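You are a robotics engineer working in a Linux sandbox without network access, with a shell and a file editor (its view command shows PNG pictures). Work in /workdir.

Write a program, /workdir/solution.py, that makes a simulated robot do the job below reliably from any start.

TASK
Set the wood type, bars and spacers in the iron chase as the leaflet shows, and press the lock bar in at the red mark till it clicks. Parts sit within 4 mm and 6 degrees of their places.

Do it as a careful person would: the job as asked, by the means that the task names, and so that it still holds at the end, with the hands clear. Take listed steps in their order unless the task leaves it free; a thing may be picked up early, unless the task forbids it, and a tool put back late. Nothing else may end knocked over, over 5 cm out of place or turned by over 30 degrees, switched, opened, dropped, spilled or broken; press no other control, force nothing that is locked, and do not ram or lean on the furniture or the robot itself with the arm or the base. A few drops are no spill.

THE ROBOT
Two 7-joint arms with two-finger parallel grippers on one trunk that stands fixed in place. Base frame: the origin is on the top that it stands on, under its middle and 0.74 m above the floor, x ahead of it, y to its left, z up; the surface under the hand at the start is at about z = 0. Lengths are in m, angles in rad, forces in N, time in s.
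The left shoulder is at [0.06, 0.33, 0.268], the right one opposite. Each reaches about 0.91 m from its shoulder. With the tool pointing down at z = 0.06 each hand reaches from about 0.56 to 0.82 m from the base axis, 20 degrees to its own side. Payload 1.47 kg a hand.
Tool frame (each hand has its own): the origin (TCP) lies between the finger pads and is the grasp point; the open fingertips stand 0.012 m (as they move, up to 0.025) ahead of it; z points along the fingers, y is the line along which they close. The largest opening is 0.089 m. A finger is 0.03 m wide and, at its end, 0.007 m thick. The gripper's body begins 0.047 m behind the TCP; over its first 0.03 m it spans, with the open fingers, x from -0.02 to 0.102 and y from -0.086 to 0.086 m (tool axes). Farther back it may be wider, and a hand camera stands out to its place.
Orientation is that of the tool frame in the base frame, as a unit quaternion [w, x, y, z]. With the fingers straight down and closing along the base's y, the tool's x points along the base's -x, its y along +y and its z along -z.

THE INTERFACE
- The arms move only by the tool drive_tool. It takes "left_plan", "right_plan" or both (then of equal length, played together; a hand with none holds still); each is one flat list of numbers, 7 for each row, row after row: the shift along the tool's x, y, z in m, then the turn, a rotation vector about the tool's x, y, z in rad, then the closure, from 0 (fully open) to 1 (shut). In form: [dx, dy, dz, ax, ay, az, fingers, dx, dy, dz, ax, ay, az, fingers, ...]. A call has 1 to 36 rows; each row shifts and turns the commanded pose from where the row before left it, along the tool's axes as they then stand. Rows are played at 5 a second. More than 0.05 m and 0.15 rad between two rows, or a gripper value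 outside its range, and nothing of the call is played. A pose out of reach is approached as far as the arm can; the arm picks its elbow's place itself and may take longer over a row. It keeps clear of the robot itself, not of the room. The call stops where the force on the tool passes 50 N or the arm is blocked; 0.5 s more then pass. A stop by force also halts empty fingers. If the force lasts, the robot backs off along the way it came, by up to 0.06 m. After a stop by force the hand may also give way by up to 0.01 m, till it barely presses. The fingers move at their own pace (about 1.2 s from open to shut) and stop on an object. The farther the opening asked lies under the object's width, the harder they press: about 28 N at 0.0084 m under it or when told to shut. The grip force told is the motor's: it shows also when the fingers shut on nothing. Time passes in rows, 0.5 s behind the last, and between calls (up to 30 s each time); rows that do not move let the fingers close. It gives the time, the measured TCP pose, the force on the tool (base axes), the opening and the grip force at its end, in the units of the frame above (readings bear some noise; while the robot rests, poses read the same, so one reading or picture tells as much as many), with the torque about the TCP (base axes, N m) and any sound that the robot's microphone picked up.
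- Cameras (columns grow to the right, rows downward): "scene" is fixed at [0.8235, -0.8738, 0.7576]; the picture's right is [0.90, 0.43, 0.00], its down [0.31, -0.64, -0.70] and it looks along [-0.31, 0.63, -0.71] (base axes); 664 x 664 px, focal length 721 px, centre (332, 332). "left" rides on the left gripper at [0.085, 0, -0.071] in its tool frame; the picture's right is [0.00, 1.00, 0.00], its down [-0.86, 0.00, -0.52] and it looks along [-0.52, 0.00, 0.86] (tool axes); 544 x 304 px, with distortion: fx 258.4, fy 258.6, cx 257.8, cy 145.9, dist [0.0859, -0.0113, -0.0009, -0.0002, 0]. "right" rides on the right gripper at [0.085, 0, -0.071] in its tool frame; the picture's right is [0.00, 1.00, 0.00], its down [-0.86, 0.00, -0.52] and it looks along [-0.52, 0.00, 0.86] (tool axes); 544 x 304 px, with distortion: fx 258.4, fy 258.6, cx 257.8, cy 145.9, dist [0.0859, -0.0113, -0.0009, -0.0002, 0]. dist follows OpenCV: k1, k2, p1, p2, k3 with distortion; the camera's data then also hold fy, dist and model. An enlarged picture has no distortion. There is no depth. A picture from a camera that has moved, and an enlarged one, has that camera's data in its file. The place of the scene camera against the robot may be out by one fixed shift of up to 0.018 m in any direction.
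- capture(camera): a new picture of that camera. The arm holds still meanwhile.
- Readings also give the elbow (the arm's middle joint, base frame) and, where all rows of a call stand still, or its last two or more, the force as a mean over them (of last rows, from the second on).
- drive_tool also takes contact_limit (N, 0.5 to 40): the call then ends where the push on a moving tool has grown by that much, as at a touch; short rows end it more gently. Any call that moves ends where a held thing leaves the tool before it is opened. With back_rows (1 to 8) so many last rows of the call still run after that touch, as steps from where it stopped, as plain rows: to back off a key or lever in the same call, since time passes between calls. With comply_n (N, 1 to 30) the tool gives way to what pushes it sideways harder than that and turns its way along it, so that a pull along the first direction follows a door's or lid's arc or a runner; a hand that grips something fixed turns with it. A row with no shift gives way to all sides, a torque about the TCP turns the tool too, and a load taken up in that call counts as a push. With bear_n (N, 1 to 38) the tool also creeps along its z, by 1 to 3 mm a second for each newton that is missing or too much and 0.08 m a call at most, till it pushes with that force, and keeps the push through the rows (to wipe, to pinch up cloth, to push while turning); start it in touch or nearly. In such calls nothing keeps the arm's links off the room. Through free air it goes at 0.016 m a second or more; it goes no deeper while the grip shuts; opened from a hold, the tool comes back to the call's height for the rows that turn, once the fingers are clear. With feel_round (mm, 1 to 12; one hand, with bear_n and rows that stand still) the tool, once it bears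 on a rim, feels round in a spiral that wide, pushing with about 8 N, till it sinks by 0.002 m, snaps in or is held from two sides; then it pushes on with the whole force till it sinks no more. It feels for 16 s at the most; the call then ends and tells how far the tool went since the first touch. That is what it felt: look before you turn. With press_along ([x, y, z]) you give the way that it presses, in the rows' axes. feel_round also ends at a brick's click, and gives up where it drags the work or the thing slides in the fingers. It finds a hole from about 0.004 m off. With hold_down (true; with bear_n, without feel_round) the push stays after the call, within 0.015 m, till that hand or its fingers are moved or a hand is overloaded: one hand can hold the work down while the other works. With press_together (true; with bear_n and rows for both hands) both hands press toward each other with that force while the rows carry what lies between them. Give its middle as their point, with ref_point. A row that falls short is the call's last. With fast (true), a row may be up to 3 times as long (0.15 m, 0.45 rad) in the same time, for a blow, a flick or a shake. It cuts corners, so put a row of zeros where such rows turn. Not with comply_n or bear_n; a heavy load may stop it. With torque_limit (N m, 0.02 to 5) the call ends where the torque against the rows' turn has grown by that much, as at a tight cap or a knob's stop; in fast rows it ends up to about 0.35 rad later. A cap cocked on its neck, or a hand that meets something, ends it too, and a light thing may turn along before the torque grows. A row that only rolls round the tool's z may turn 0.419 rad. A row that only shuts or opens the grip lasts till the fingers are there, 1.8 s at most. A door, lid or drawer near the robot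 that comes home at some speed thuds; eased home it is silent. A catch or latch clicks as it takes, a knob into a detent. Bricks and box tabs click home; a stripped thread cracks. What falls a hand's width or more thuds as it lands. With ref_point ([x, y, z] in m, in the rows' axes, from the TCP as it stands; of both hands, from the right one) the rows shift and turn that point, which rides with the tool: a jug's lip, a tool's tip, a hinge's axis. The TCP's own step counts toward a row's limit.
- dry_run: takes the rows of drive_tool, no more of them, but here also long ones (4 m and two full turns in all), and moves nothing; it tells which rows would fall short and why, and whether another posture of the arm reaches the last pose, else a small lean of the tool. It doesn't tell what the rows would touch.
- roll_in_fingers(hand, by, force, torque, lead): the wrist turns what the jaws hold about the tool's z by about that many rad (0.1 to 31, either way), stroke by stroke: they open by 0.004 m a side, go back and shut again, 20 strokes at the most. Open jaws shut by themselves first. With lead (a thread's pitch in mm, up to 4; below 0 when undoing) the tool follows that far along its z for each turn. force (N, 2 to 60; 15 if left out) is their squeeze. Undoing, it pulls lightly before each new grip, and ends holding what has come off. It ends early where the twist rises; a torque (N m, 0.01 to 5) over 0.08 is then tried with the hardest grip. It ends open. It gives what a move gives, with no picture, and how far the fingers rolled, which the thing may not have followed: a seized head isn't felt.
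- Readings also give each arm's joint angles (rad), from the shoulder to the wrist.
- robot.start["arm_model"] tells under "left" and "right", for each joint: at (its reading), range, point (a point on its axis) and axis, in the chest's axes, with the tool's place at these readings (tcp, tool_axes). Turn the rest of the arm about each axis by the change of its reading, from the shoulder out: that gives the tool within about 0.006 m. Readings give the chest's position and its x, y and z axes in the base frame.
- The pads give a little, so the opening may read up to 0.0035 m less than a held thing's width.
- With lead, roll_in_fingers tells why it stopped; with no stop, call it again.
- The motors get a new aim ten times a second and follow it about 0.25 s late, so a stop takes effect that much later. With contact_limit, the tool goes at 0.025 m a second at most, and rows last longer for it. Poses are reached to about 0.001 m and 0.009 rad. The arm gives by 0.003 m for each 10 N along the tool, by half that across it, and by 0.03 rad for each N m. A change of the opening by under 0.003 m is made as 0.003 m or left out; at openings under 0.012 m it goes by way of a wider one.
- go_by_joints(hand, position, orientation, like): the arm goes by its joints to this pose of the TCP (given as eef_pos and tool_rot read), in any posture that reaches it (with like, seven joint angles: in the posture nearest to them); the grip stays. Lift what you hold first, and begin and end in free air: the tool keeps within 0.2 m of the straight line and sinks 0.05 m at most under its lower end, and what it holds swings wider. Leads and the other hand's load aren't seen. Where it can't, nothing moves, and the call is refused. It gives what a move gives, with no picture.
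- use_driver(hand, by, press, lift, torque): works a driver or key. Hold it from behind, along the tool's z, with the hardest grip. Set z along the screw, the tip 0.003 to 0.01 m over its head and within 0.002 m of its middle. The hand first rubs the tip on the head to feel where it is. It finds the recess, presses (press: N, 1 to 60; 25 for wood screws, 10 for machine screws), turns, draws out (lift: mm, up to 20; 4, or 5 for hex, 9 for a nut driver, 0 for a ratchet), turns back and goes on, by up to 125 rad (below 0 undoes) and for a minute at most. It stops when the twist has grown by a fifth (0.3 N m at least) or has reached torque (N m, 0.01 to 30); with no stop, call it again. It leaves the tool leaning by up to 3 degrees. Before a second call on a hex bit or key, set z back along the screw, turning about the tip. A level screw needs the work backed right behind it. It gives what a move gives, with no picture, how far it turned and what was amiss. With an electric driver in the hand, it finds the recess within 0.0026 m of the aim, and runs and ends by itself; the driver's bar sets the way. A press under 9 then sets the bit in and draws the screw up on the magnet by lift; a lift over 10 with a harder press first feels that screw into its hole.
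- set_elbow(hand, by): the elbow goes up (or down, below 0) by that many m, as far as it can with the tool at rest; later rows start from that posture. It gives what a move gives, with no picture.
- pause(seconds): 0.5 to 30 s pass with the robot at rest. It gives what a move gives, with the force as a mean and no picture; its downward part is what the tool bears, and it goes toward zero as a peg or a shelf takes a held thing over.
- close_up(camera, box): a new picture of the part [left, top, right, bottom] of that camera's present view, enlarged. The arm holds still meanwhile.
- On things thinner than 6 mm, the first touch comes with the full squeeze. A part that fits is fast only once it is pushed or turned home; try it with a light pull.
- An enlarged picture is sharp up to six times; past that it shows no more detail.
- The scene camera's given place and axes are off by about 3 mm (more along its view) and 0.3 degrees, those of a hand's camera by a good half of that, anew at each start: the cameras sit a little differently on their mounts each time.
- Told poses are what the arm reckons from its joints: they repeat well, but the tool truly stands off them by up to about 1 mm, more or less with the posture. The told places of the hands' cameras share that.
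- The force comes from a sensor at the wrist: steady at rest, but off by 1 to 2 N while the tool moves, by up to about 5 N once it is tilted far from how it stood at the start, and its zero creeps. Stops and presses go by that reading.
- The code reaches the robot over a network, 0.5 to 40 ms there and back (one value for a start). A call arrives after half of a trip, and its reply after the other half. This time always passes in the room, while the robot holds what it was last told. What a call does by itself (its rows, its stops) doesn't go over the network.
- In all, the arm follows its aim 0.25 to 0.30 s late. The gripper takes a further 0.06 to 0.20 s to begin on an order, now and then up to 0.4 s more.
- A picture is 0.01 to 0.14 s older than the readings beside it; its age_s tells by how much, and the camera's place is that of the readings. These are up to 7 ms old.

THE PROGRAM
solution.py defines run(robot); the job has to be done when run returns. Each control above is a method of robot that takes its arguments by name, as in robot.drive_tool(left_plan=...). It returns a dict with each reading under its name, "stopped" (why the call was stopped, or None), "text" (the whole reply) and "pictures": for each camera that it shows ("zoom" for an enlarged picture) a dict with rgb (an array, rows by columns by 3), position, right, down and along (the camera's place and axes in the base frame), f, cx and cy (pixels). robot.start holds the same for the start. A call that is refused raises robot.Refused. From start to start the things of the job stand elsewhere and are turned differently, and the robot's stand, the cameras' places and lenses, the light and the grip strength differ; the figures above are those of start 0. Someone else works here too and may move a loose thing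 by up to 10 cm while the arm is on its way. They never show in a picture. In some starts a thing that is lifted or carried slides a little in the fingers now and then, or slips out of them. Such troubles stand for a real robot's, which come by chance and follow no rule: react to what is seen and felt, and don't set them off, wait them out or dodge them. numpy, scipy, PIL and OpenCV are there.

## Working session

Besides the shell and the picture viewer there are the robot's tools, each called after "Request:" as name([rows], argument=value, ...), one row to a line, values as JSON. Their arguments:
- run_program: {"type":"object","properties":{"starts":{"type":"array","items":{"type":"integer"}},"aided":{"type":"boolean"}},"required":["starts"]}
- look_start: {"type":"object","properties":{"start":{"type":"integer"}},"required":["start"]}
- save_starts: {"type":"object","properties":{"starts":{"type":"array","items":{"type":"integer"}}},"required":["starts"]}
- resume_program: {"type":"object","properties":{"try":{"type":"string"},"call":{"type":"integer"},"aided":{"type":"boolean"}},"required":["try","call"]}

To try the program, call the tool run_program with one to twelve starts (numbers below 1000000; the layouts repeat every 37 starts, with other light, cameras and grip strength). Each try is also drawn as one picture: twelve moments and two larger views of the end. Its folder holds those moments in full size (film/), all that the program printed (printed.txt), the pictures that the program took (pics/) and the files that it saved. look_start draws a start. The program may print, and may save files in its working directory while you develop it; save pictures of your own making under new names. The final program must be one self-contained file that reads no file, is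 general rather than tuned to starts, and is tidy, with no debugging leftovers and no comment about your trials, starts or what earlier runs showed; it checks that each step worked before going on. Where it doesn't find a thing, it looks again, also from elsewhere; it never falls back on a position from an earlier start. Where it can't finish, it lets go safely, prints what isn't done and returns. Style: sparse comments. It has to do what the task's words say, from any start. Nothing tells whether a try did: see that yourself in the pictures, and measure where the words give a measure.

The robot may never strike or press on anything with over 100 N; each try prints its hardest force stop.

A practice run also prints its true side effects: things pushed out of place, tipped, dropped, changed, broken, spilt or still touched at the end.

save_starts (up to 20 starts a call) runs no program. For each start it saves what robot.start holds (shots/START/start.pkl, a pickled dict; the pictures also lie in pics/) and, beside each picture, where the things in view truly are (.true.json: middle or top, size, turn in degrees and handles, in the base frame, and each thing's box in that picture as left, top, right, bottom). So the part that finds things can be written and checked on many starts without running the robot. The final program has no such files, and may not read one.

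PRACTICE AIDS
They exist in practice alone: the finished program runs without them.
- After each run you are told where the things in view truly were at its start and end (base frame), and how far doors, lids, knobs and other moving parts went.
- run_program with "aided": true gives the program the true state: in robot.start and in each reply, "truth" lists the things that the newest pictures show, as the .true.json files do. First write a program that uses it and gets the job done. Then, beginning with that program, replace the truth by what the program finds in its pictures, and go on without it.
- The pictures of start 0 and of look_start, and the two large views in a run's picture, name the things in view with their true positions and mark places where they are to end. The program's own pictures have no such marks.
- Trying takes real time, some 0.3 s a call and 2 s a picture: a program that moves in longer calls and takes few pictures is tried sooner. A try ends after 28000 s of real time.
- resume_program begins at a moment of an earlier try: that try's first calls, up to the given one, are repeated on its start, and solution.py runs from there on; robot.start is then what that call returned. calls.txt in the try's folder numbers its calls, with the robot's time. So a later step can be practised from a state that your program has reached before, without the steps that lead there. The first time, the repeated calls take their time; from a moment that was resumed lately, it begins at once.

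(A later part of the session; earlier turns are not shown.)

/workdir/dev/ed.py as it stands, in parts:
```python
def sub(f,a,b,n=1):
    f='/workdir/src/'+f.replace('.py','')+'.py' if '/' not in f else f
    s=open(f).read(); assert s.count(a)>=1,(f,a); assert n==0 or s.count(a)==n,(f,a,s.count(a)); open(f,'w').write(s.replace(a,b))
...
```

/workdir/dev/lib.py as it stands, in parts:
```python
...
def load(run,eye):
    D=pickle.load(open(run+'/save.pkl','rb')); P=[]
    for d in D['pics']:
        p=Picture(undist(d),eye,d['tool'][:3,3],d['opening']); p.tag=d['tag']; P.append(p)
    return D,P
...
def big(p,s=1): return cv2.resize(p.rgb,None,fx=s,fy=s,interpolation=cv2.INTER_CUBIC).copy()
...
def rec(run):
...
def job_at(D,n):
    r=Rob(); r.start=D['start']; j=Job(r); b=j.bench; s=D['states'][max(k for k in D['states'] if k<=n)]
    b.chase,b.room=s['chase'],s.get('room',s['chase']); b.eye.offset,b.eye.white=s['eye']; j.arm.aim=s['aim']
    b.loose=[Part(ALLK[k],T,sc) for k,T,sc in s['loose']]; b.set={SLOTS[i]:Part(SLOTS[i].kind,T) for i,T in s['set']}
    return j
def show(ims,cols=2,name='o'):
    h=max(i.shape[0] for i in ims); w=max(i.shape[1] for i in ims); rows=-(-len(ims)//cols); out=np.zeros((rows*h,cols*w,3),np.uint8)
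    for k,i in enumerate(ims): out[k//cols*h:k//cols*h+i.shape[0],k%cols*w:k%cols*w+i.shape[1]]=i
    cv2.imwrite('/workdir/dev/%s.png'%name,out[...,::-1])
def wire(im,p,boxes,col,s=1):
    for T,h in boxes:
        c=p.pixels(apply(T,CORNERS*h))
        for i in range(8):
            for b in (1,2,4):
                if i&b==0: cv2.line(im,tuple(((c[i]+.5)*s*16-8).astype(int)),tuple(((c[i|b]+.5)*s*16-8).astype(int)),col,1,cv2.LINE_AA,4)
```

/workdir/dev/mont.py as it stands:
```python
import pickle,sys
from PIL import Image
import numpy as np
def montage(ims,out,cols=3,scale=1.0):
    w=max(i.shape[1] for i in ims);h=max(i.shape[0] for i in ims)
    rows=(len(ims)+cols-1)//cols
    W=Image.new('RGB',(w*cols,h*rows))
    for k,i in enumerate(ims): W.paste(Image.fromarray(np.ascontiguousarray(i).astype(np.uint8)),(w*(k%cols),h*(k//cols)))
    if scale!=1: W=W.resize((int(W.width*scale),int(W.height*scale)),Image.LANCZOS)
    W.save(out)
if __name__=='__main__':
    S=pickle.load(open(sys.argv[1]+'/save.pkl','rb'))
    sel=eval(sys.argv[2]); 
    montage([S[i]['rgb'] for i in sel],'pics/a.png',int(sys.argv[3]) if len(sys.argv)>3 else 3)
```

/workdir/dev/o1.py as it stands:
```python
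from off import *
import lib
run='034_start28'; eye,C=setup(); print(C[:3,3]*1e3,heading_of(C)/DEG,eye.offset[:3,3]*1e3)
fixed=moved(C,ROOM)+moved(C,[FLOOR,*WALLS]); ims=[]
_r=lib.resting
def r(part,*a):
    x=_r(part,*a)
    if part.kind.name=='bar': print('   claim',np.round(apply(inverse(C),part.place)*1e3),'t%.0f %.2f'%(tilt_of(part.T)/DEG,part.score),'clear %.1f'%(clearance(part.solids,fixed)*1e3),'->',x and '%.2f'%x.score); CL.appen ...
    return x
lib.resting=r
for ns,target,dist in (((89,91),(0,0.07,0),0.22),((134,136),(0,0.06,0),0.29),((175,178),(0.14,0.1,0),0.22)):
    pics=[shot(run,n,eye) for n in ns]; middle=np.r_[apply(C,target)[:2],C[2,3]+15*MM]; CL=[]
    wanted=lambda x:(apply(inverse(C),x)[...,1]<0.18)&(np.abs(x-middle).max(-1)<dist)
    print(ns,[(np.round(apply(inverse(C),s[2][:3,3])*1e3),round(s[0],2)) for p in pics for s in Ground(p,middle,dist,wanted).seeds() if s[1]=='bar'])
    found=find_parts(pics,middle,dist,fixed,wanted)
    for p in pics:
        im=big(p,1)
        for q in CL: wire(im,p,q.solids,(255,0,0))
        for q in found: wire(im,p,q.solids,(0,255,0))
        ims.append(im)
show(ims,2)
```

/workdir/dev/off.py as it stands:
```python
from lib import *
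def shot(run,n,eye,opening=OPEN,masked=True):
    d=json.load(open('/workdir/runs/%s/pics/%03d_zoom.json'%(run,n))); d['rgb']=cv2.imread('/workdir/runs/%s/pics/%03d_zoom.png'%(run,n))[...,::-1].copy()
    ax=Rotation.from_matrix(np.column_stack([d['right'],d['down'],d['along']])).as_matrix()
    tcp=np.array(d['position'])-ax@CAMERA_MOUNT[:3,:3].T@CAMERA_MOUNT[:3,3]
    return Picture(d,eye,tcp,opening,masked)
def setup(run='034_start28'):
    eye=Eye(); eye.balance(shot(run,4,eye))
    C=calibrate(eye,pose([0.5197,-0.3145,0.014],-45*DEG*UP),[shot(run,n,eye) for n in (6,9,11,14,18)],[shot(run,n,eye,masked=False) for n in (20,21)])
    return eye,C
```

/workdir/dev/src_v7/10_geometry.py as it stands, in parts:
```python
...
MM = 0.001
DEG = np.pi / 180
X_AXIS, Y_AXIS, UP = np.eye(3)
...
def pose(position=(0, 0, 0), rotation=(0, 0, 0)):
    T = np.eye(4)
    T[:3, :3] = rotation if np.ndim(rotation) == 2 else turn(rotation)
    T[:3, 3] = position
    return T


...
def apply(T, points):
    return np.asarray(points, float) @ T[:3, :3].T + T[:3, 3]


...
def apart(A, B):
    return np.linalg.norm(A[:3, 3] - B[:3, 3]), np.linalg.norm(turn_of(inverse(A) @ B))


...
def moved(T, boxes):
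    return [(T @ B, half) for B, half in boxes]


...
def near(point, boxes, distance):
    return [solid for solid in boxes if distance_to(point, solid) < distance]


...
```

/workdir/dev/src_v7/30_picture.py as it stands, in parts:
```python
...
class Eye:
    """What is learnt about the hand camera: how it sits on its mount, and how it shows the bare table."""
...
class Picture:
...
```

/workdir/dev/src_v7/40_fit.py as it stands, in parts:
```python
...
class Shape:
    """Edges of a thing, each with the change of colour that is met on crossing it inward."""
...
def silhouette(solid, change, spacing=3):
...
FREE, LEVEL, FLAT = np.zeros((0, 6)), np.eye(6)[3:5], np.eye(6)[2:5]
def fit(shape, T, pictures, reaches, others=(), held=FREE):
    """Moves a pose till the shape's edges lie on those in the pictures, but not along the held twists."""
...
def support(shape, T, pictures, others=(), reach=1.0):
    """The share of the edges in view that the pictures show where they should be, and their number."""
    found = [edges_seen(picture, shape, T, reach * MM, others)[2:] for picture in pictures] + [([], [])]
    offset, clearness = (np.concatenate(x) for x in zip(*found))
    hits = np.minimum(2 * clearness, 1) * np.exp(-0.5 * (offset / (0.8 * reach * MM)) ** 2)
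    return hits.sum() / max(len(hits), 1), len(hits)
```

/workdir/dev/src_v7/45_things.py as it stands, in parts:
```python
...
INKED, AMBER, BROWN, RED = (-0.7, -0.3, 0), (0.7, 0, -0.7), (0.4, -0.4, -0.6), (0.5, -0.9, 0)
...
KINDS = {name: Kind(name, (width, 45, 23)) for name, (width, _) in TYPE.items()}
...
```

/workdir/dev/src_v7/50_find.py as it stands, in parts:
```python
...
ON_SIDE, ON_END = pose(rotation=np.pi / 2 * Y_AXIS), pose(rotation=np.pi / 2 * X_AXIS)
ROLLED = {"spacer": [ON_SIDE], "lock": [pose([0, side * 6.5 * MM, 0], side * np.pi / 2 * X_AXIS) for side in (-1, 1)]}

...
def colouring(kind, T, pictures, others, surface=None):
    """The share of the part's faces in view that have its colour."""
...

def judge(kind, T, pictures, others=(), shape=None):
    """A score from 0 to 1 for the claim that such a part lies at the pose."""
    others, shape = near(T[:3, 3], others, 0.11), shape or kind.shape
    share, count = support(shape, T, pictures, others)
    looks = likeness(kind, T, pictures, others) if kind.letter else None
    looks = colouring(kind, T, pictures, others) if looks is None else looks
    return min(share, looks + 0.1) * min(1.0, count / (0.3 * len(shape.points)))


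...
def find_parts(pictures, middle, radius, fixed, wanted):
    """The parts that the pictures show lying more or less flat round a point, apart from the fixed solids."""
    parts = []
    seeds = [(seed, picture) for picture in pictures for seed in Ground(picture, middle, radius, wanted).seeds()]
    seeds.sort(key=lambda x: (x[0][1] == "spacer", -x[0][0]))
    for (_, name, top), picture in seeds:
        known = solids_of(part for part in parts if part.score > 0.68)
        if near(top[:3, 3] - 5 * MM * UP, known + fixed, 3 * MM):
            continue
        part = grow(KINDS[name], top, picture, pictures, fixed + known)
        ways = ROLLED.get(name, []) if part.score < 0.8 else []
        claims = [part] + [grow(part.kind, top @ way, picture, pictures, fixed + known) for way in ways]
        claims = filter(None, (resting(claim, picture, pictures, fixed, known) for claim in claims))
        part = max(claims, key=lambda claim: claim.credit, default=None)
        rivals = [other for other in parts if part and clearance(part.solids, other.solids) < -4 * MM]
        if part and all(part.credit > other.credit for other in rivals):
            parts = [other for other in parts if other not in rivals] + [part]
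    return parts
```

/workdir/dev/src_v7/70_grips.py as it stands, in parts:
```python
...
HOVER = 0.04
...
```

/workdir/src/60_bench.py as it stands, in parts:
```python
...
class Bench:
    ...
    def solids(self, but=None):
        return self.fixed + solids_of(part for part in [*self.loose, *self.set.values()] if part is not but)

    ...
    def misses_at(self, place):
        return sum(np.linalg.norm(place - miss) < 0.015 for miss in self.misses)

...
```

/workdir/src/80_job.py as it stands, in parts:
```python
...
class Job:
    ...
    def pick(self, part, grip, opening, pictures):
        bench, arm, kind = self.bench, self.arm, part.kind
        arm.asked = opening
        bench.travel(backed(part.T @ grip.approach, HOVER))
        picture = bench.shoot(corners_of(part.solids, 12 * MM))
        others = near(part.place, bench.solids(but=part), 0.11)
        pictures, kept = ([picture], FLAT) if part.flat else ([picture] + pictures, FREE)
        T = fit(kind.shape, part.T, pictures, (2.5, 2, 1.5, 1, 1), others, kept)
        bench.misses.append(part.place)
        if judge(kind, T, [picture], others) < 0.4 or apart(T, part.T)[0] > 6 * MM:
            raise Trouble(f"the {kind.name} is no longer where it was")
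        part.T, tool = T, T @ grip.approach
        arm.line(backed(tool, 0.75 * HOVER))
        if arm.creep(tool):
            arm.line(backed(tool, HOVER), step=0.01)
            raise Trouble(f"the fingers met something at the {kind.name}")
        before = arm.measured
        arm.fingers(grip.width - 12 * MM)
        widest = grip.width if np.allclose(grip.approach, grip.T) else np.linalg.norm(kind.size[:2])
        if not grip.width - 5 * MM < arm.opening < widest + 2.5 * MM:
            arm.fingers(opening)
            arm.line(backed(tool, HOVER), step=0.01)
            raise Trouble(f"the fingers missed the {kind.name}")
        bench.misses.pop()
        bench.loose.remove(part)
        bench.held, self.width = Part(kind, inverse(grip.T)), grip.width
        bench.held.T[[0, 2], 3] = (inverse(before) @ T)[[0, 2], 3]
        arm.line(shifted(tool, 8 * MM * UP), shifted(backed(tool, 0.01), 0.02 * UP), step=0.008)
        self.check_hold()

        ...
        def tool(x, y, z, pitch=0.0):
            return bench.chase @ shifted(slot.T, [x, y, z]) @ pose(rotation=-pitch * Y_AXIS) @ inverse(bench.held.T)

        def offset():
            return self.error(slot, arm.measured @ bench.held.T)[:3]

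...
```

```bash
cd /workdir; cat src/20_arm.py src/70_grips.py
```

```text
# ---------------------------------------------------------------- the arm

OPEN = 0.089
FINGER_HALF_WIDTH = 15.5 * MM
FINGER_THIN, FINGER_THICK, FINGER_STEP = 7 * MM, 14 * MM, 8.4 * MM
CAMERA_MOUNT = pose([0.085, 0, -0.071], turn([0, -0.5432, 0]) @ turn(np.pi / 2 * UP))


def tip_ahead(opening):
    """How far the fingertips stand ahead of the TCP; they swing on 55 mm links."""
    return np.sqrt(0.055 ** 2 - (opening / 2 - 0.0089) ** 2) - 0.03


def finger_boxes(opening):
    y, z, x = opening / 2 / MM, tip_ahead(opening) / MM, FINGER_HALF_WIDTH / MM
    steps = ((FINGER_THIN / MM, 0, 10), (FINGER_THICK / MM, FINGER_STEP / MM, 50), (24, 42, 62), (42, 58, 100))
    return [box([-x, side * y, z - back], [x, side * (y + thick), z - front])
            for side in (-1, 1) for thick, front, back in steps]


def hand_boxes(opening):
    return finger_boxes(opening) + [box([-40, -60, -260], [45, 60, -55]), box([0, -20, -110], [104, 20, -47])]


class Arm:
    """Moves one hand and keeps track of the pose that it was last told."""

    def __init__(self, robot, side):
        self.robot, self.side, self.reply = robot, side, robot.start
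        model = robot.start["arm_model"][side]
        chest = pose(robot.start["chest position"], np.array(robot.start["chest axes"]).T)
        self.zero, self.limits = np.array(model["at"]), np.array(model["range"])
        self.points, self.axes = apply(chest, model["point"]), np.array(model["axis"]) @ chest[:3, :3].T
        self.tool = chest @ pose(model["tcp"], np.array(model["tool_axes"]).T)
        self.shoulder = self.points[0]
        self.aim, self.asked, self.clicks = self.measured, self.opening, 0

    def read(self, name):
        return np.array(self.reply[f"{self.side}_{name}"], float)

    @property
    def measured(self):
        return pose(self.read("eef_pos"), Rotation.from_quat(np.roll(self.read("tool_rot"), -1)).as_matrix())

    @property
    def opening(self):
        return float(self.read("grip_width"))

    def azimuth(self, point):
        return np.arctan2(point[1] - self.shoulder[1], point[0] - self.shoulder[0])

    def forward(self, q):
        T, points, axes = np.eye(4), [], []
        for point, axis, angle in zip(self.points, self.axes, q - self.zero):
            points.append(apply(T, point))
            axes.append(T[:3, :3] @ axis)
            R = turn(axis * angle)
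            T = T @ pose(point - R @ point, R)
        return T @ self.tool, np.array(points), np.array(axes)

    def posture(self, T):
        """Joint angles for a tool pose with the elbow up, or None if they are not comfortable."""
        back = T[:3, 3] - 0.247 * T[:3, 2] - self.shoulder
        wrist = back - 0.076 * unit(back - (back @ T[:3, 2]) * T[:3, 2])
        out, ahead = np.linalg.norm((T[:3, 3] - self.shoulder)[:2]), min(T[0, 3], back[0] + self.shoulder[0])
        if out < 0.175 or ahead < 0.15 or not 0.12 < np.linalg.norm(wrist) < 0.655:
            return None
        azimuth = np.arctan2(back[1], back[0])
        q = np.array([azimuth, 0.4, 0, 1.7, 0, 1.0, wrap(azimuth - self.twist_and_lean(T)[0])])
        free = [0, 1, 3, 4, 5, 6]
        for _ in range(30):
            now, points, axes = self.forward(q)
            error = np.r_[T[:3, 3] - now[:3, 3], 0.3 * cv2.Rodrigues(T[:3, :3] @ now[:3, :3].T)[0].ravel()]
            if np.linalg.norm(error) < 0.0005:
                margin = np.array([0.2, 0.2, 0.2, 0.06, 0.2, 0.2, 0.2])
                inside = np.all((q > self.limits[:, 0] + margin) & (q < self.limits[:, 1] - margin))
                return q if inside and q[3] > 0.5 and abs(q[4]) < 1.7 else None
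            J = np.hstack([np.cross(axes, now[:3, 3] - points), 0.3 * axes])[free].T
            step = J.T @ np.linalg.solve(J @ J.T + 1e-5 * np.eye(6), error)
            q[free] += step * min(1, 0.5 / np.abs(step).max())
        return None

    @staticmethod
    def twist_and_lean(T):
        """Splits an orientation into a heading and the lean (a rotation vector) that follows it."""
        axis = np.cross(-UP, T[:3, 2])
        lean = unit(axis) * np.arccos(np.clip(-T[2, 2], -1, 1))
        return heading_of(turn(-lean) @ T[:3, :3]), lean

    def winding(self, T, q):
        """How far the wrist is wound at a pose, given joint angles near it."""
        roughly = 0.0 if q is None else q[6]
        return roughly + wrap(self.azimuth(T[:3, 3]) - self.twist_and_lean(T)[0] - roughly)

    def way(self, start, goal, step, wind=False):
        """Poses along a straight line; with wind the wrist turns the way that its range allows."""
        (h0, lean0), (h1, lean1) = self.twist_and_lean(start), self.twist_and_lean(goal)
        spin = wrap(h1 - h0)
        if wind:
            swing = self.azimuth(goal[:3, 3]) - self.azimuth(start[:3, 3])
            spin = swing - self.winding(goal, self.posture(goal)) + self.winding(start, self.read("joint angles"))
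        way = goal[:3, 3] - start[:3, 3]
        count = int(np.ceil(max(np.linalg.norm(way) / step, (abs(spin) + np.linalg.norm(lean1 - lean0)) / 0.13, 1)))
        return [pose(start[:3, 3] + t * way, turn(lean0 + t * (lean1 - lean0)) @ pointing_down(h0 + t * spin))
                for t in np.arange(1, count + 1) / count]

    def play(self, poses, **options):
        """Drives through the poses; tells whether a call was stopped."""
        closure = float(np.clip(1 - self.asked / OPEN, 0, 1))
        while poses:
            poses = self.way(self.aim, poses[0], 0.045) + poses[1:]
            chunk, poses, plan = poses[:36], poses[36:], []
            for before, after in zip([self.aim] + chunk, chunk):
                row = inverse(before) @ after
                plan += [*row[:3, 3], *turn_of(row), closure]
            self.reply = self.robot.drive_tool(**{f"{self.side}_plan": [float(x) for x in plan]}, **options)
            stopped = bool(self.reply["stopped"])
            self.clicks += bool(re.search(r"heard:.*(snap|click)", self.reply["text"]))
            self.settle(chunk[-1], stopped)
            if stopped:
                return True
        return False

    def settle(self, told, stopped):
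        # The arm scatters round its aim, so single readings correct the aim only in part.
        now = self.measured
        distance, angle = apart(told, now)
        shift = 1.0 if stopped or distance > 1.5 * MM else 0.3
        twist = 1.0 if angle > 0.011 else 0.3
        self.aim = pose(told[:3, 3] + shift * (now[:3, 3] - told[:3, 3]),
                        told[:3, :3] @ turn(twist * turn_of(inverse(told) @ now)))

    def line(self, *goals, step=0.04, **options):
        poses = [self.aim]
        for goal in goals:
            poses += self.way(poses[-1], goal, step)
        return self.play(poses[1:], **options)

    def rise(self, height):
        self.line(shifted(self.aim, height * UP), step=0.01)

    def creep(self, goal, step=3 * MM, limit=4.0):
        """A straight move that ends at a touch; tells whether there was one."""
        start = self.aim[:3, 3]
        way = unit(goal[:3, 3] - start)
        touched = self.line(goal, step=step, contact_limit=limit)
        # A touch bends the arm aside, but its aim stays on the line.
        self.aim = pose(start + way * (way @ (self.measured[:3, 3] - start)), self.aim[:3, :3]) if touched else goal
        return touched

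    def arrive(self, goal):
        """Makes up for what a move in free air fell short."""
        for _ in range(3):
            distance, angle = apart(self.measured, goal)
            if distance < 1.5 * MM and angle < 0.7 * DEG:
                return
            self.line(goal, goal, step=0.01)
        if distance > 4 * MM or angle > 2 * DEG:
            raise Trouble("the arm does not reach its aim")

    def fingers(self, opening):
        self.asked = float(np.clip(opening, 0, OPEN))
        self.play([self.aim])

    def straighten(self):
        """Brings the elbow back up when it has drifted; the hand must be well clear of everything."""
        goal, q = self.aim, self.posture(self.aim)
        if q is None or np.abs(q - self.read("joint angles")).max() < 0.8:
            return
        try:
            self.reply = self.robot.go_by_joints(
                hand=self.side, position=goal[:3, 3].tolist(), like=q.tolist(),
                orientation=np.roll(Rotation.from_matrix(goal[:3, :3]).as_quat(), 1).tolist())
        except self.robot.Refused:
            return
        self.settle(goal, bool(self.reply["stopped"]))

# ---------------------------------------------------------------- grips

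HOVER = 0.04
LEANS = np.array([0, 15, -15, 30, -30, 36, -36, 44, -44, 54, -54]) * DEG
SKEWS = np.array([0, 15, -15, 30, -30, 45, -45]) * DEG
TIPPED = [turn(side * 35 * DEG * X_AXIS) @ UP for side in (-1, 1)]
MARGINS = np.array([2.2, 4, 7, 11, 15]) * MM
PAD = lattice(np.arange(-13, 14, 2), [0], -np.arange(2, 30, 2)) * MM


class Grip:
    """A tool pose in a part's frame, with the width that the fingers hold; they may come at the part askew."""

    def __init__(self, tip, x, z, width, skew=(0, 0, 0)):
        self.T = pose(tip - tip_ahead(width) * z, np.column_stack([x, np.cross(z, x), z]))
        self.width, self.approach = width, pose(rotation=skew) @ self.T


def backed(T, distance):
    return T @ pose([0, 0, -distance])


def setting_grip(kind, depth, side):
    """From above across the row, with the fingers clear of the side that goes against the neighbour."""
    along = 0 if kind.long else FINGER_HALF_WIDTH + 1.5 * MM - kind.half[0]
    return Grip(np.array([along, 0, kind.half[2] - depth]), side * X_AXIS, -UP, 2 * kind.solids[-1][1][1])


def rough_grips(part):
    """Grips for a part however it lies, as (cost, grip)."""
    (body, half), up = part.kind.shape.solids[0], part.T[2, :3]
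    upright = np.eye(3)[np.abs(up).argmax()]
    if part.kind.long and upright[1]:
        down = -np.sign(up[1]) * Y_AXIS
        for side in (1, -1):
            yield 0, Grip((3.7 * MM - part.kind.solids[-1][1][1]) * down, side * X_AXIS, down, part.kind.size[2])
    for across, width in zip((X_AXIS, Y_AXIS), 2 * half):
        if abs(across @ up) > 0.45 or width > 0.06:
            continue
        down = unit(across * (across @ up) - up)
        aside, bottom = np.cross(across, down), np.abs(down) @ half
        reach = np.abs(aside) @ half
        for lean, along, margin in product(LEANS, np.linspace(-0.8, 0.8, 9) * reach, MARGINS):
            z = turn(across * lean) @ down
            tip = body[:3, 3] + along * aside + (bottom - margin - FINGER_HALF_WIDTH * abs(np.sin(lean))) * down
            pad = tip - body[:3, 3] + PAD @ np.array([np.cross(across, z), across, z])
            touching = pad[np.all(np.abs(pad) < half, 1)]
            if len(touching) < 10:
                continue
            cost = abs(lean) / 0.5 + 30 / len(touching) + np.linalg.norm(touching.mean(0)) / 0.02
            central = not part.kind.long and len(touching) > 35 and abs(touching.mean(0) @ aside) < 5 * MM
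            for side, skew in product((1, -1), SKEWS if central else SKEWS[:1]):
                yield cost + abs(skew) / 0.15, Grip(tip, side * np.cross(across, z), z, width, skew * upright)


def best_opening(bench, part, tool, width):
    """The opening that leaves the fingers most room on their way in, or None if there is too little."""
    if any(bench.arm.posture(T) is None for T in (tool, backed(tool, HOVER))):
        return None
    others = near(part.place, bench.solids(but=part), 0.2)
    if clearance(moved(tool, hand_boxes(width)), others) < 1.5 * MM:
        return None
    rooms = {}
    for opening in width + np.array([18, 26, 13, 9, 6]) * MM:
        hand = [solid for back in (0, HOVER / 2) for solid in moved(backed(tool, back), hand_boxes(opening))]
        rooms[opening] = min(clearance(hand, others), clearance(hand, part.solids) - MM)
        if rooms[opening] > 4 * MM:
            return opening
    opening = max(rooms, key=rooms.get)
    return opening if rooms[opening] > 1.5 * MM else None


def ways_out(bench, part):
    """Level shifts along a part's sides that would give the fingers more room at it, the best first."""
    bottom, length = corners_of(part.solids)[:, 2].min(), part.T[:3, part.kind.half.argmax()]
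    others = [solid for solid in near(part.place, bench.solids(but=part), 0.2)
              if corners_of([solid])[:, 2].max() > bottom + 3 * MM]
    holds = part.place + np.outer([-0.055, 0, 0.055], length) * part.kind.long

    def crowding(way):
        blocked = sum(max(-clearance(moved(pose(t * way), part.solids), others), 0) for t in (0.3, 0.6, 1))
        tight = min(sum(np.exp(-distance_to(hold + way, solid) / 0.012) for solid in others) for hold in holds)
        remote = np.linalg.norm(part.place + way - apply(bench.room, [*STAGES[0], 0]))
        return blocked / 0.005 + tight + 0.5 * remote + 0.3 * np.linalg.norm(way)

    headings = np.arctan2(length[1], length[0]) + np.arange(4) * np.pi / 2
    ways = [turn(heading * UP)[:, 0] * distance for heading in headings for distance in (0.012, 0.025, 0.04, 0.06)]
    return sorted((way for way in ways if crowding(way) < crowding(0 * way)), key=crowding)


def pushing_pose(bench, part, way):
    """Where the shut fingers find room behind a part to push it that way, or None."""
    corners, solids = corners_of(part.solids), near(part.place, bench.solids(but=part), 0.25)
    heading, behind = np.arctan2(way[1], way[0]), np.max((part.place - corners) @ unit(way)) + 2 * MM
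    for tips in np.linspace(corners[:, 2].min() + 4 * MM, corners[:, 2].max() - 2.3 * MM, 10):
        flat = FINGER_THICK if tips + FINGER_STEP < corners[:, 2].max() else FINGER_THIN
        for spin, half in ((90, flat), (-90, flat), (0, FINGER_HALF_WIDTH), (180, FINGER_HALF_WIDTH)):
            place = np.r_[part.place[:2], tips + tip_ahead(0)] - (behind + half) * unit(way)
            start = pose(place, pointing_down(heading + spin * DEG))
            if all(clearance(moved(T, hand_boxes(0)), solids) > MM and bench.arm.posture(T) is not None
                   for T in (start, shifted(start, way / 2), shifted(start, way))):
                return start
    return None
```

```bash
cd /workdir/dev; cat hook.py | head -70; cat > p1.py <<'EOF'
from lib import *
out=[]
for run in sorted(glob.glob('/workdir/runs/0[23][0-9]_start*')):
    if int(run.split('/')[-1][:3])<27: continue
    try: R,P,S,D=rec(run.split('/')[-1])
    except Exception as e: continue
    for n,p in P.items():
        if n+3 not in R or not any(k<=n for k in S): continue
        if [R[n+i][0] for i in (1,2)]!=['drive_tool']*2 or 'contact_limit' not in R[n+2][1]: continue
        if p.opening>0.06 or p.opening<0.02: continue
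        try: j=job_at(D,n)
        except Exception as e: continue
        tip=apply(p.tool,[0,0,HOVER+0.012])
        c=[q for q in j.bench.loose if q.kind.long and np.linalg.norm(q.place-tip)<0.025]
        if not c or 'contact_limit' in R[n+1][1]: continue
        q=c[0]; p.eye.offset,p.eye.white=j.bench.eye.offset,j.bench.eye.white
        e=Eye(); e.offset,e.white=j.bench.eye.offset.copy(),j.bench.eye.white.copy()
        out.append(dict(run=run.split('/')[-1],n=n,shot=R[n][2]['pictures']['zoom'],tcp=p.tool[:3,3],op=p.opening,eye=(e.offset,e.white),kind=q.kind.name,T=q.T,others=near(q.place,j.bench.solids(but=q),0.11),grip=R[n+3][2].get('right_grip_width')))
pickle.dump(out,open('picks.pkl','wb')); print(len(out))
EOF
OMP_NUM_THREADS=1 python3 p1.py
```

```text
# ================= dev hook
import pickle, traceback, time, base64
np.set_printoptions(precision=1, suppress=True, linewidth=220)
LOG = open('log.txt', 'w'); REC = []; JOB = [None]; STATES = {}; LOOKS = []
def log(*a): print(*a, file=LOG, flush=True)
class Spy:
    def __init__(s, robot): s.r = robot; s.start = robot.start; s.Refused = robot.Refused; s.n = 0; s.truth = None
    def __getattr__(s, name):
        def call(**k):
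            try: r = getattr(s.r, name)(**k)
            except s.Refused as e: log('      REFUSED', name, str(e)[:200]); s.n += 1; REC.append((name, k, {})); raise
            s.n += 1
            REC.append((name, k, r))
            if name == 'close_up': s.truth = r.get('truth')
            else:
                extra = ' '.join('%s=%s' % (x[:4], v) for x, v in k.items() if 'plan' not in x and x not in ('position', 'orientation', 'like', 'hand'))
                snd = [l for l in r['text'].split('\n') if 'heard' in l.lower()]
                if r.get('stopped') or snd or name != 'drive_tool' or 'bear_n' in k: log('      #%d' % s.n, name[:5], extra, (r.get('stopped') or '').split(';')[0].replace('(right hand): the force on the tool changed by as much as was asked', 'touch').replace('stopped in ', ''), snd or '', r.get('right_contact_force'))
            return r
        return call
def rel(T, C):
    L = inverse(C) @ T
    return '%s %s' % (L[:3, 3] * 1e3, turn_of(L) / DEG)
def wrapm(cls, name, after=None, before=None):
    f = getattr(cls, name)
    def g(self, *a, **k):
        if before: before(self, *a, **k)
        try: r = f(self, *a, **k)
        except Trouble as e:
            if not getattr(e, 'seen', 0): log('   #%d %s TROUBLE %s' % (JOB[0].robot.n, name, e))
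            e.seen = 1; raise
        except Exception as e:
            if not getattr(e, 'seen', 0): log(traceback.format_exc()[-600:] if not isinstance(e, Hopeless) else 'HOPELESS %s' % e, 'Trace')
            e.seen = 1; raise
        if after: after(self, r, *a, **k)
        return r
    setattr(cls, name, g)
def N(): return '#%d' % JOB[0].robot.n
def parts_text(b, parts): return ' '.join('%s(%.0f,%.0f,%.0f t%.0f %.2f)' % (p.kind.name, *(apply(inverse(b.room), p.place) * 1e3), tilt_of(p.T) / DEG, p.score) for p in parts)
def true_of(part):
    T = [t for t in JOB[0].robot.truth or [] if t['name'].endswith({'lock': 'lock bar', 'bar': 'furniture bar', 'block': ''}.get(part.kind.name, ' ' + part.kind.name.lower()))]
    if not T: return ''
    t = min(T, key=lambda t: np.linalg.norm(t['centre'] - part.place))
    return 'TRUE-EST %s yaw %.0f tilt %s' % (JOB[0].bench.chase[:3, :3].T @ (t['centre'] - part.place) * 1e3, wrap(2 * (t['yaw'] * DEG - heading_of(part.T))) / 2 / DEG, t.get('tilt'))
def a_chase(b, r): log(N(), 'chase', b.chase[:3, 3] * 1e3, '%.2f' % (heading_of(b.chase) / DEG), 'eye', b.eye.offset[:3, 3] * 1e3, turn_of(b.eye.offset) / DEG)
wrapm(Bench, 'find_chase', a_chase); wrapm(Bench, 'find_chase_again', a_chase)
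def a_look(b, pics, target, headings, distance=0.22, lean=0, expected=None):
    LOOKS.append(dict(n=JOB[0].robot.n, count=len(pics), target=target, distance=distance, chase=b.chase, room=b.room, set=[(SLOTS.index(s), p.T) for s, p in b.set.items()]))
wrapm(Bench, 'look', a_look)
wrapm(Bench, 'look_round', lambda b, r, place, spin=0: log(N(), 'round', apply(inverse(b.room), place) * 1e3, len(b.loose), parts_text(b, b.loose) if JOB[0].tries else ''))
def a_follow(b, r, P):
    sc = support(CHASE, b.chase, P, solids_of(b.set.values()))
    if not r or sc[0] < 0.7 or apart(b.chase, b.room)[0] > 1.5 * MM: log('  ', N(), 'follow', r, rel(b.chase, b.room), '%.2f %d' % sc)
wrapm(Bench, 'follow_chase', a_follow)
_hunt = hunt
def hunt(kind, *a):
    t = time.time(); r = _hunt(kind, *a)
    if r: log('  ', N(), 'hunt', kind.name, '%.1fs' % (time.time() - t), parts_text(JOB[0].bench, [r]), true_of(r))
    return r
wrapm(Job, 'put_down', lambda j, r, stage: log('  ', N(), 'staged', rel(stage, j.bench.room)))
wrapm(Job, 'work', before=lambda j: log(N(), 'survey', len(j.bench.loose), parts_text(j.bench, j.bench.loose)))
wrapm(Job, 'seek', lambda j, r, slot: log(N(), 't=%.0f' % j.arm.reply['clock'], 'SLOT', SLOTS.index(slot), parts_text(j.bench, [r[0]]), 'loose', len(j.bench.loose), true_of(r[0])))
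def a_pick(j, r, part, grip, opening, pics): log('  ', N(), 'picked', part.kind.name, 'open %.0f width %.1f read %.1f' % (opening * 1e3, grip.width * 1e3, j.arm.opening * 1e3), 'lean %.0f' % (180 - tilt_of(j.arm.aim) / DEG), true_of(part)); j.hold0 = j.bench.held.T.copy()
wrapm(Job, 'pick', a_pick)
def a_held(j, p):
    h = j.bench.held
    log('  ', N(), 'held', rel(h.T, j.hold0), '%.2f' % h.score, true_of(Part(h.kind, p.tool @ j.hold0)))
wrapm(Job, 'see_held', a_held)
172
```

```bash
cd /workdir/dev; cat > p2.py <<'EOF'
from lib import *
out=pickle.load(open('picks.pkl','rb')); ims=[]
def P(o):
    e=Eye(); e.offset,e.white=o['eye']; return Picture(o['shot'],e,o['tcp'],o['op'])
for o in out[::22]:
    p=P(o); k=KINDS[o['kind']]; im=big(p); wire(im,p,moved(o['T'],k.solids),(0,255,0)); ims.append(cv2.resize(im,None,fx=380/im.shape[0],fy=380/im.shape[0]))
show(ims,4)
EOF
OMP_NUM_THREADS=1 python3 p2.py
```

```text
(no output)
```

View /workdir/dev/o.png

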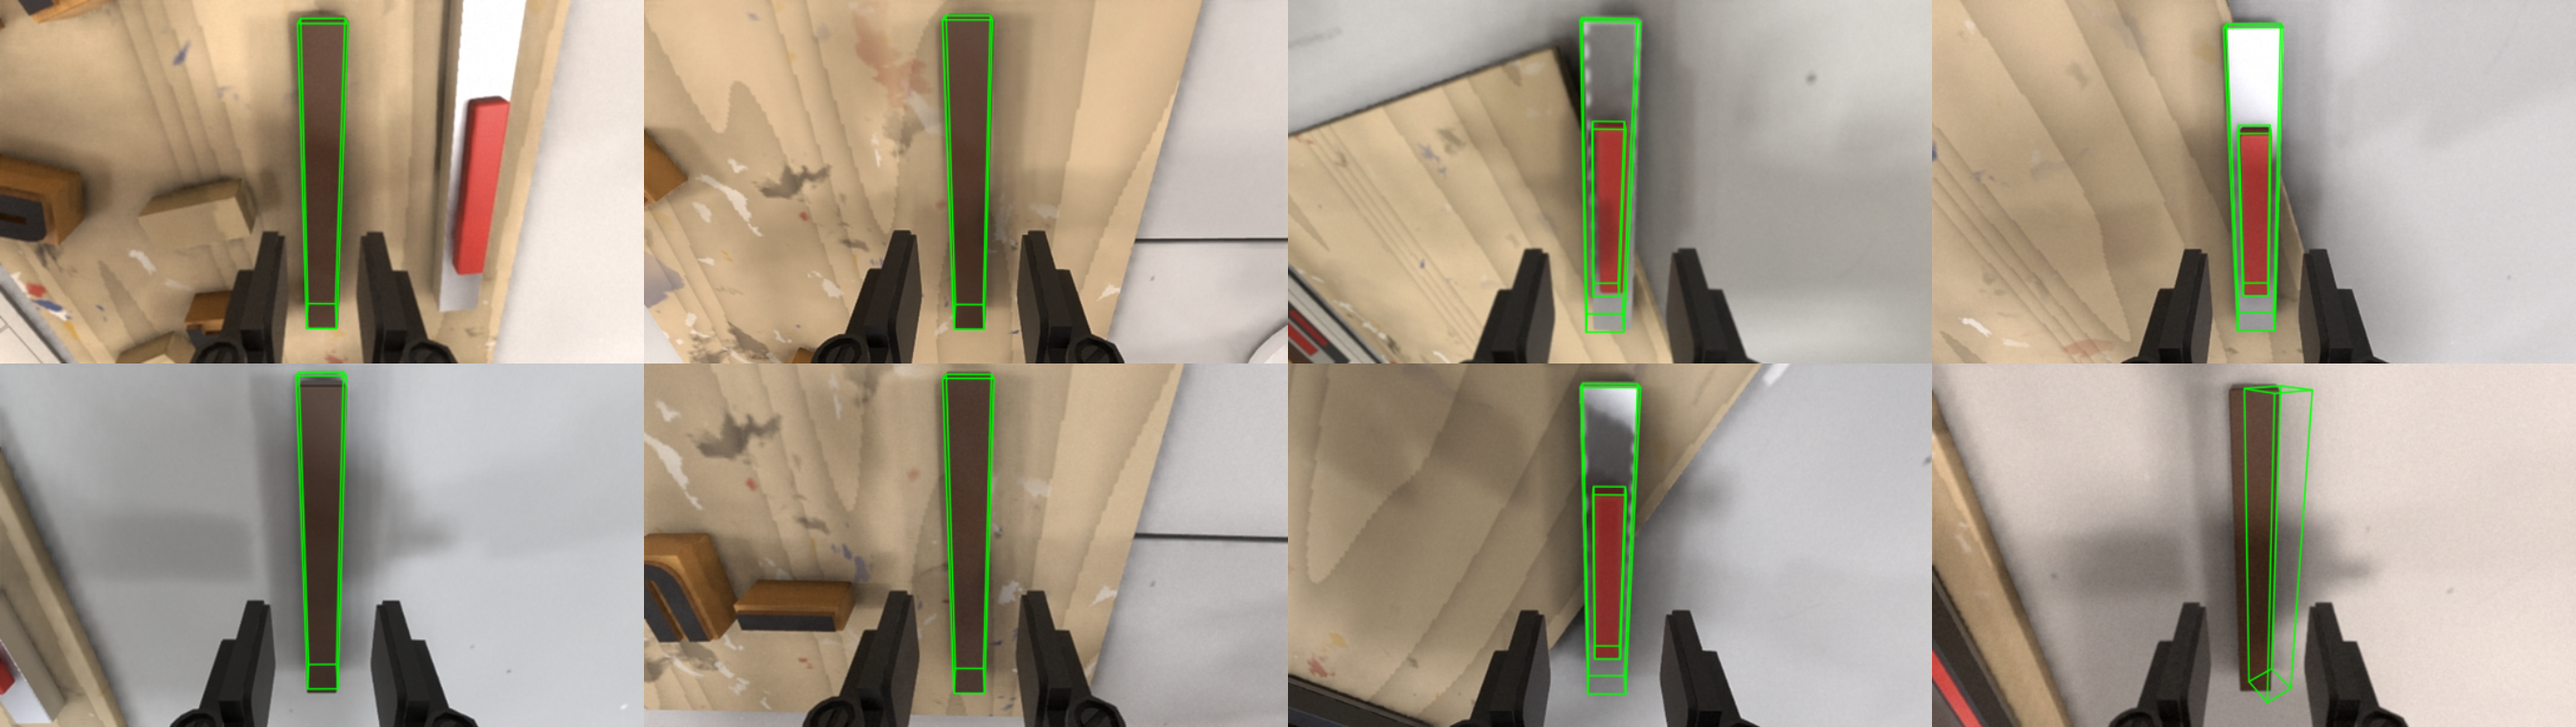

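```bash
cd /workdir/dev; cat > p3.py <<'EOF'
from lib import *
out=pickle.load(open('picks.pkl','rb'))
def P(o):
    e=Eye(); e.offset,e.white=o['eye']; return Picture(o['shot'],e,o['tcp'],o['op'])
def ends(k,T,p,others):
    pts,nor,_=k.skin; L=np.abs(pts[:,0]).max()
    return min(colouring(k,T,[p],others,(pts[m],nor[m])) for m in (pts[:,0]>L-7*MM,pts[:,0]<7*MM-L))
def edges(k,T,p,others):
    body=k.solids[-1]; rows=[r for r in silhouette(body,BROWN if k.name=='bar' else RED,1.5) if abs(r[1][0])<.5]
    return support(Shape(k.solids,rows),T,[p],others,1.5)[0]
res={}
for o in out:
    p=P(o); k=KINDS[o['kind']]; ot=o['others']
    T0=fit(k.shape,o['T'],[p],(6,5,4,2.5,2,1.5,1,1),ot,FLAT)
    if judge(k,T0,[p],ot)<0.4: continue
    for s in (0,5,-5,9,-9,15,-15,30,-30,60,-60):
        T=fit(k.shape,T0@pose([s*MM,0,0]),[p],(2.5,2,1.5,1,1),ot,FLAT)
        res.setdefault((k.name,s),[]).append((judge(k,T,[p],ot),ends(k,T,p,ot),edges(k,T,p,ot),apart(T,T0)[0]*1e3))
        if s==0 and min(res[k.name,s][-1][1:3])<0.5: print(o['run'],o['n'],k.name,np.array(res[k.name,s][-1]))
for key,v in sorted(res.items()):
    v=np.array(v); print(key,len(v),'judge>.4 %.2f'%(v[:,0]>.4).mean(),'col',np.percentile(v[:,1],[0,5,50,95,100]),'edge',np.percentile(v[:,2],[0,5,50,95,100]),'off %.1f'%np.median(v[:,3]))
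EOF
OMP_NUM_THREADS=1 python3 p3.py
```

```text
029_start55 415 bar [0.47 0.46 0.48 0.01]
032_start85 500 bar [0.59 0.36 0.51 0.  ]
032_start85 529 bar [0.57 0.52 0.48 0.01]
('bar', -60) 140 judge>.4 1.00 col [0.5 0.5 0.5 0.5 0.5] edge [0.03 0.09 0.31 0.73 0.78] off 59.6
('bar', -30) 140 judge>.4 1.00 col [0.  0.  0.5 0.5 0.5] edge [0.07 0.12 0.31 0.72 0.8 ] off 29.4
('bar', -15) 140 judge>.4 1.00 col [0.  0.  0.5 0.5 0.5] edge [0.02 0.05 0.22 0.57 0.71] off 14.4
('bar', -9) 140 judge>.4 1.00 col [0.   0.   0.07 0.78 0.89] edge [0.06 0.12 0.33 0.69 0.97] off 7.9
('bar', -5) 140 judge>.4 1.00 col [0.19 0.5  0.89 0.89 0.89] edge [0.21 0.63 0.96 0.99 1.  ] off 0.3
('bar', 0) 140 judge>.4 1.00 col [0.36 0.65 0.89 0.89 0.89] edge [0.48 0.82 0.97 0.99 1.  ] off 0.0
('bar', 5) 140 judge>.4 1.00 col [0.   0.5  0.89 0.89 0.89] edge [0.28 0.6  0.97 0.99 0.99] off 0.1
('bar', 9) 140 judge>.4 1.00 col [0.   0.   0.31 0.54 0.88] edge [0.09 0.19 0.48 0.59 0.98] off 5.6
('bar', 15) 140 judge>.4 1.00 col [0.  0.  0.  0.5 0.5] edge [0.01 0.13 0.48 0.63 0.72] off 12.1
('bar', 30) 140 judge>.4 1.00 col [0.  0.  0.  0.5 0.5] edge [0.05 0.09 0.51 0.74 0.76] off 28.1
('bar', 60) 140 judge>.4 1.00 col [0.5 0.5 0.5 0.5 0.5] edge [0.02 0.06 0.67 0.76 0.85] off 58.4
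('lock', -60) 31 judge>.4 1.00 col [0.5 0.5 0.5 0.5 0.5] edge [0.05 0.06 0.22 0.65 0.7 ] off 59.7
('lock', -30) 31 judge>.4 1.00 col [0. 0. 0. 0. 0.] edge [0.03 0.05 0.11 0.48 0.74] off 26.9
('lock', -15) 31 judge>.4 1.00 col [0. 0. 0. 0. 0.] edge [0.05 0.05 0.14 0.46 0.51] off 15.3
('lock', -9) 31 judge>.4 1.00 col [0.   0.   0.15 0.43 0.43] edge [0.05 0.07 0.2  0.58 0.71] off 8.4
('lock', -5) 31 judge>.4 1.00 col [0.   0.4  0.79 0.86 0.86] edge [0.38 0.54 0.88 0.93 0.94] off 0.2
('lock', 0) 31 judge>.4 1.00 col [0.6  0.74 0.86 0.86 0.86] edge [0.72 0.86 0.92 0.94 0.95] off 0.0
('lock', 5) 31 judge>.4 1.00 col [0.33 0.39 0.86 0.86 0.86] edge [0.47 0.52 0.91 0.94 0.95] off 0.0
('lock', 9) 31 judge>.4 1.00 col [0.   0.   0.   0.37 0.42] edge [0.07 0.23 0.47 0.57 0.71] off 8.3
('lock', 15) 31 judge>.4 1.00 col [0. 0. 0. 0. 0.] edge [0.06 0.1  0.47 0.52 0.63] off 15.0
('lock', 30) 31 judge>.4 1.00 col [0. 0. 0. 0. 0.] edge [0.04 0.09 0.46 0.53 0.63] off 31.6
('lock', 60) 31 judge>.4 1.00 col [0.5 0.5 0.5 0.5 0.5] edge [0.07 0.17 0.61 0.7  0.72] off 59.6
```

```bash
cd /workdir/dev; rm -rf src_v8; cp -r ../src src_v8; cat ed.py; cat n9.py; cat > e1.py <<'EOF'
from ed import *
sub('50_find','''def judge(kind, T, pictures, others=(), shape=None):''','''def ends_shown(kind, T, picture, others):
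    """Whether both ends of a long part have its colour; its sides would fit just as well further along."""
    points, normals, _ = kind.skin
    ends = [side * points[:, 0] > points[:, 0].max() - 7 * MM for side in (-1, 1)]
    return all(colouring(kind, T, [picture], others, (points[end], normals[end])) > 0.15 for end in ends)


def judge(kind, T, pictures, others=(), shape=None):''')
sub('80_job','''        bench.misses.append(part.place)
        if judge(kind, T, [picture], others) < 0.4 or apart(T, part.T)[0] > 6 * MM:
''','''        displaced = kind.long and bench.misses_at(part.place) < 2 and not ends_shown(kind, T, picture, others)
        bench.misses.append(part.place)
        if displaced or judge(kind, T, [picture], others) < 0.4 or apart(T, part.T)[0] > 6 * MM:
''')
sub('50_find','''ROLLED = {"spacer": [ON_SIDE], "lock": [pose([0, side * 6.5 * MM, 0], side * np.pi / 2 * X_AXIS) for side in (-1, 1)]}''',
'''TURNED = {"spacer": [ON_SIDE], "bar": [pose(rotation=side * 11 * DEG * Y_AXIS) for side in (-1, 1)],
          "lock": [pose([0, side * 6.5 * MM, 0], side * np.pi / 2 * X_AXIS) for side in (-1, 1)]}''')
sub('50_find','ways = ROLLED.get(name','ways = TURNED.get(name')
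sub('50_find','''        if near(top[:3, 3] - 5 * MM * UP, known + fixed, 3 * MM):
''','''        # Over the rim only a bar's seed counts; the others there come from the chase itself.
        taken = known + (near(top[:3, 3], fixed, 1.5 * MM) if name == "bar" else fixed)
        if near(top[:3, 3] - 5 * MM * UP, taken, 3 * MM):
''')
EOF
python3 e1.py && OMP_NUM_THREADS=1 python3 o1.py
```

```text
def sub(f,a,b,n=1):
    f='/workdir/src/'+f.replace('.py','')+'.py' if '/' not in f else f
    s=open(f).read(); assert s.count(a)>=1,(f,a); assert n==0 or s.count(a)==n,(f,a,s.count(a)); open(f,'w').write(s.replace(a,b))
def between(f,a,b,new):
    f='/workdir/src/'+f.replace('.py','')+'.py' if '/' not in f else f
    s=open(f).read(); i=s.index(a); j=s.index(b,i) if b else len(s); open(f,'w').write(s[:i]+new+s[j:])
# detector regression on recorded looks: n9.py RUNPREFIX.. ; false parts and misses
from lib import *
import os, multiprocessing as mp
cv2.setNumThreads(1)
EVERY=int(os.environ.get('EVERY',3))
def go(run):
    R,P,S,D=rec(os.path.basename(run)); out=[]; tot=miss=0; t0=time.time(); cnt=0
    for L in D['looks'][::EVERY]:
        if not L['count']: continue
        pics=[P[i] for i in sorted(P) if i<=L['n']][-L['count']:]; TR=[t for p in pics for t in p.truth or [] if kind_of(t)]
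        fixed=moved(L['room'],ROOM)+moved(L['chase'],[FLOOR,*WALLS])+solids_of(Part(SLOTS[i].kind,T) for i,T in L['set'])
        target=L['target']; middle=np.r_[target[:2],max(L['chase'][2,3]+15*MM,target[2]+8*MM)]; cnt+=1
        found=find_parts(pics,middle,L['distance'],fixed,lambda x:(apply(inverse(L['room']),x)[...,1]<0.18)&(np.abs(x-middle).max(-1)<L['distance']))
        for p in found:
            d=min([np.linalg.norm(t['centre']-p.place) for t in TR if kind_of(t) is p.kind] or [9]); tot+=1
            end=p.kind.name=='spacer' and abs(p.T[2,1])>0.7
            if (d>0.006 and p.score>0.6 and all(q.shows(p.place[None])[0] for q in pics)) or end: out.append('%d %s%s%s t%.0f %.2f d%.0f'%(L['n'],p.kind.name,' END' if end else '',np.round(apply(inverse(L['room']),p.place)*1e3).astype(int),tilt_of(p.T)/DEG,p.score,d*1e3))
        for p in pics:
            for a in ('layers','values','free','rays'): p.__dict__.pop(a,0)
    return '%s looks %d parts %d %.1fs: %s'%(os.path.basename(run),cnt,tot,(time.time()-t0)/cnt,'; '.join(out))
runs=[r for a in sys.argv[1:] for r in sorted(glob.glob('/workdir/runs/%s*'%a))]
with mp.Pool(2) as p:
    for s in p.imap(go,runs): print(s,flush=True)
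[ 519.87 -314.98   15.29] -45.0358330370592 [-0.47 -1.24 -0.49]
(89, 91) [(array([-153.,  -52.,   15.]), np.float64(0.59)), (array([-126.,  -50.,   15.]), np.float64(0.59)), (array([74., 67., 15.]), np.float64(0.52)), (array([13., 80., 15.]), np.float64(0.52)), (array([55., 66., 15.]), np.float64(0.51))]
   claim [-149.  -55.    3.] t1 0.74 clear -14.2 -> None
   claim [-155.  -49.   24.] t10 0.75 clear -3.3 -> 0.75
   claim [-165.  -55.    2.] t8 0.60 clear -8.0 -> None
   claim [-128.  -52.    7.] t4 0.14 clear -12.3 -> None
   claim [-131.  -51.  -12.] t9 0.04 clear -21.9 -> None
   claim [-138.  -59.  -21.] t13 0.02 clear -32.5 -> None
   claim [82. 64. 23.] t2 0.89 clear 0.3 -> 0.84
   claim [11. 85. -1.] t8 0.08 clear -17.3 -> None
   claim [11. 90.  3.] t23 0.21 clear -15.7 -> None
   claim [20. 79.  1.] t14 0.10 clear -15.8 -> None
   claim [56. 68. 19.] t12 0.40 clear -5.8 -> None
   claim [ 52.  80. -10.] t24 0.12 clear -34.4 -> None
   claim [54. 75.  5.] t8 0.06 clear -16.8 -> None
(134, 136) [(array([81., 67., 15.]), np.float64(0.75)), (array([86., 67., 15.]), np.float64(0.74))]
   claim [84. 64. 22.] t1 0.82 clear 0.8 -> 0.82
   claim [84. 65. 23.] t11 0.54 clear 0.1 -> 0.82
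   claim [ 89.  69. -11.] t11 0.00 clear -25.0 -> None
   claim [ 92.  70. -15.] t10 0.04 clear -22.3 -> None
(175, 178) [(array([55., 74., 15.]), np.float64(0.66)), (array([83., 86., 15.]), np.float64(0.62)), (array([69., 91., 15.]), np.float64(0.6)), (array([ 0., 73., 15.]), np.float64(0.54)), (array([83., 86., 15.]), np.float64(0.58)), (array([62., 96., 15.]), np.float64(0.57)), (array([ 41., 100.,  15.]), np.float64(0.51))]
   claim [57. 73. 11.] t3 0.58 clear -10.6 -> None
   claim [61. 73.  4.] t10 0.55 clear -15.4 -> None
   claim [ 49.  89. -15.] t21 0.29 clear -26.0 -> None
   claim [84. 85. 22.] t2 0.87 clear 0.4 -> 0.84
   claim [70. 91.  4.] t3 0.30 clear -18.1 -> None
   claim [ 70.  91. -13.] t15 0.24 clear -27.8 -> None
   claim [78. 87.  7.] t14 0.60 clear -20.4 -> None
   claim [78. 80.  3.] t3 0.41 clear -18.4 -> None
   claim [83. 78. -7.] t9 0.22 clear -21.8 -> None
   claim [83. 87.  4.] t16 0.44 clear -19.1 -> None
   claim [71. 93. 10.] t6 0.36 clear -12.1 -> None
   claim [ 70.  91. -10.] t16 0.18 clear -32.6 -> None
   claim [64. 97.  4.] t14 0.36 clear -16.3 -> None
   claim [ 5. 73. 17.] t11 0.71 clear -4.4 -> 0.77
   claim [ 2. 73.  5.] t2 0.61 clear -5.3 -> None
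   claim [10. 72. 15.] t7 0.85 clear -2.1 -> 0.75
   claim [ 46. 100.  13.] t1 0.39 clear -8.4 -> None
   claim [ 44. 100.   6.] t10 0.35 clear -9.6 -> None
   claim [ 40. 100.  -0.] t19 0.42 clear -21.5 -> None
```

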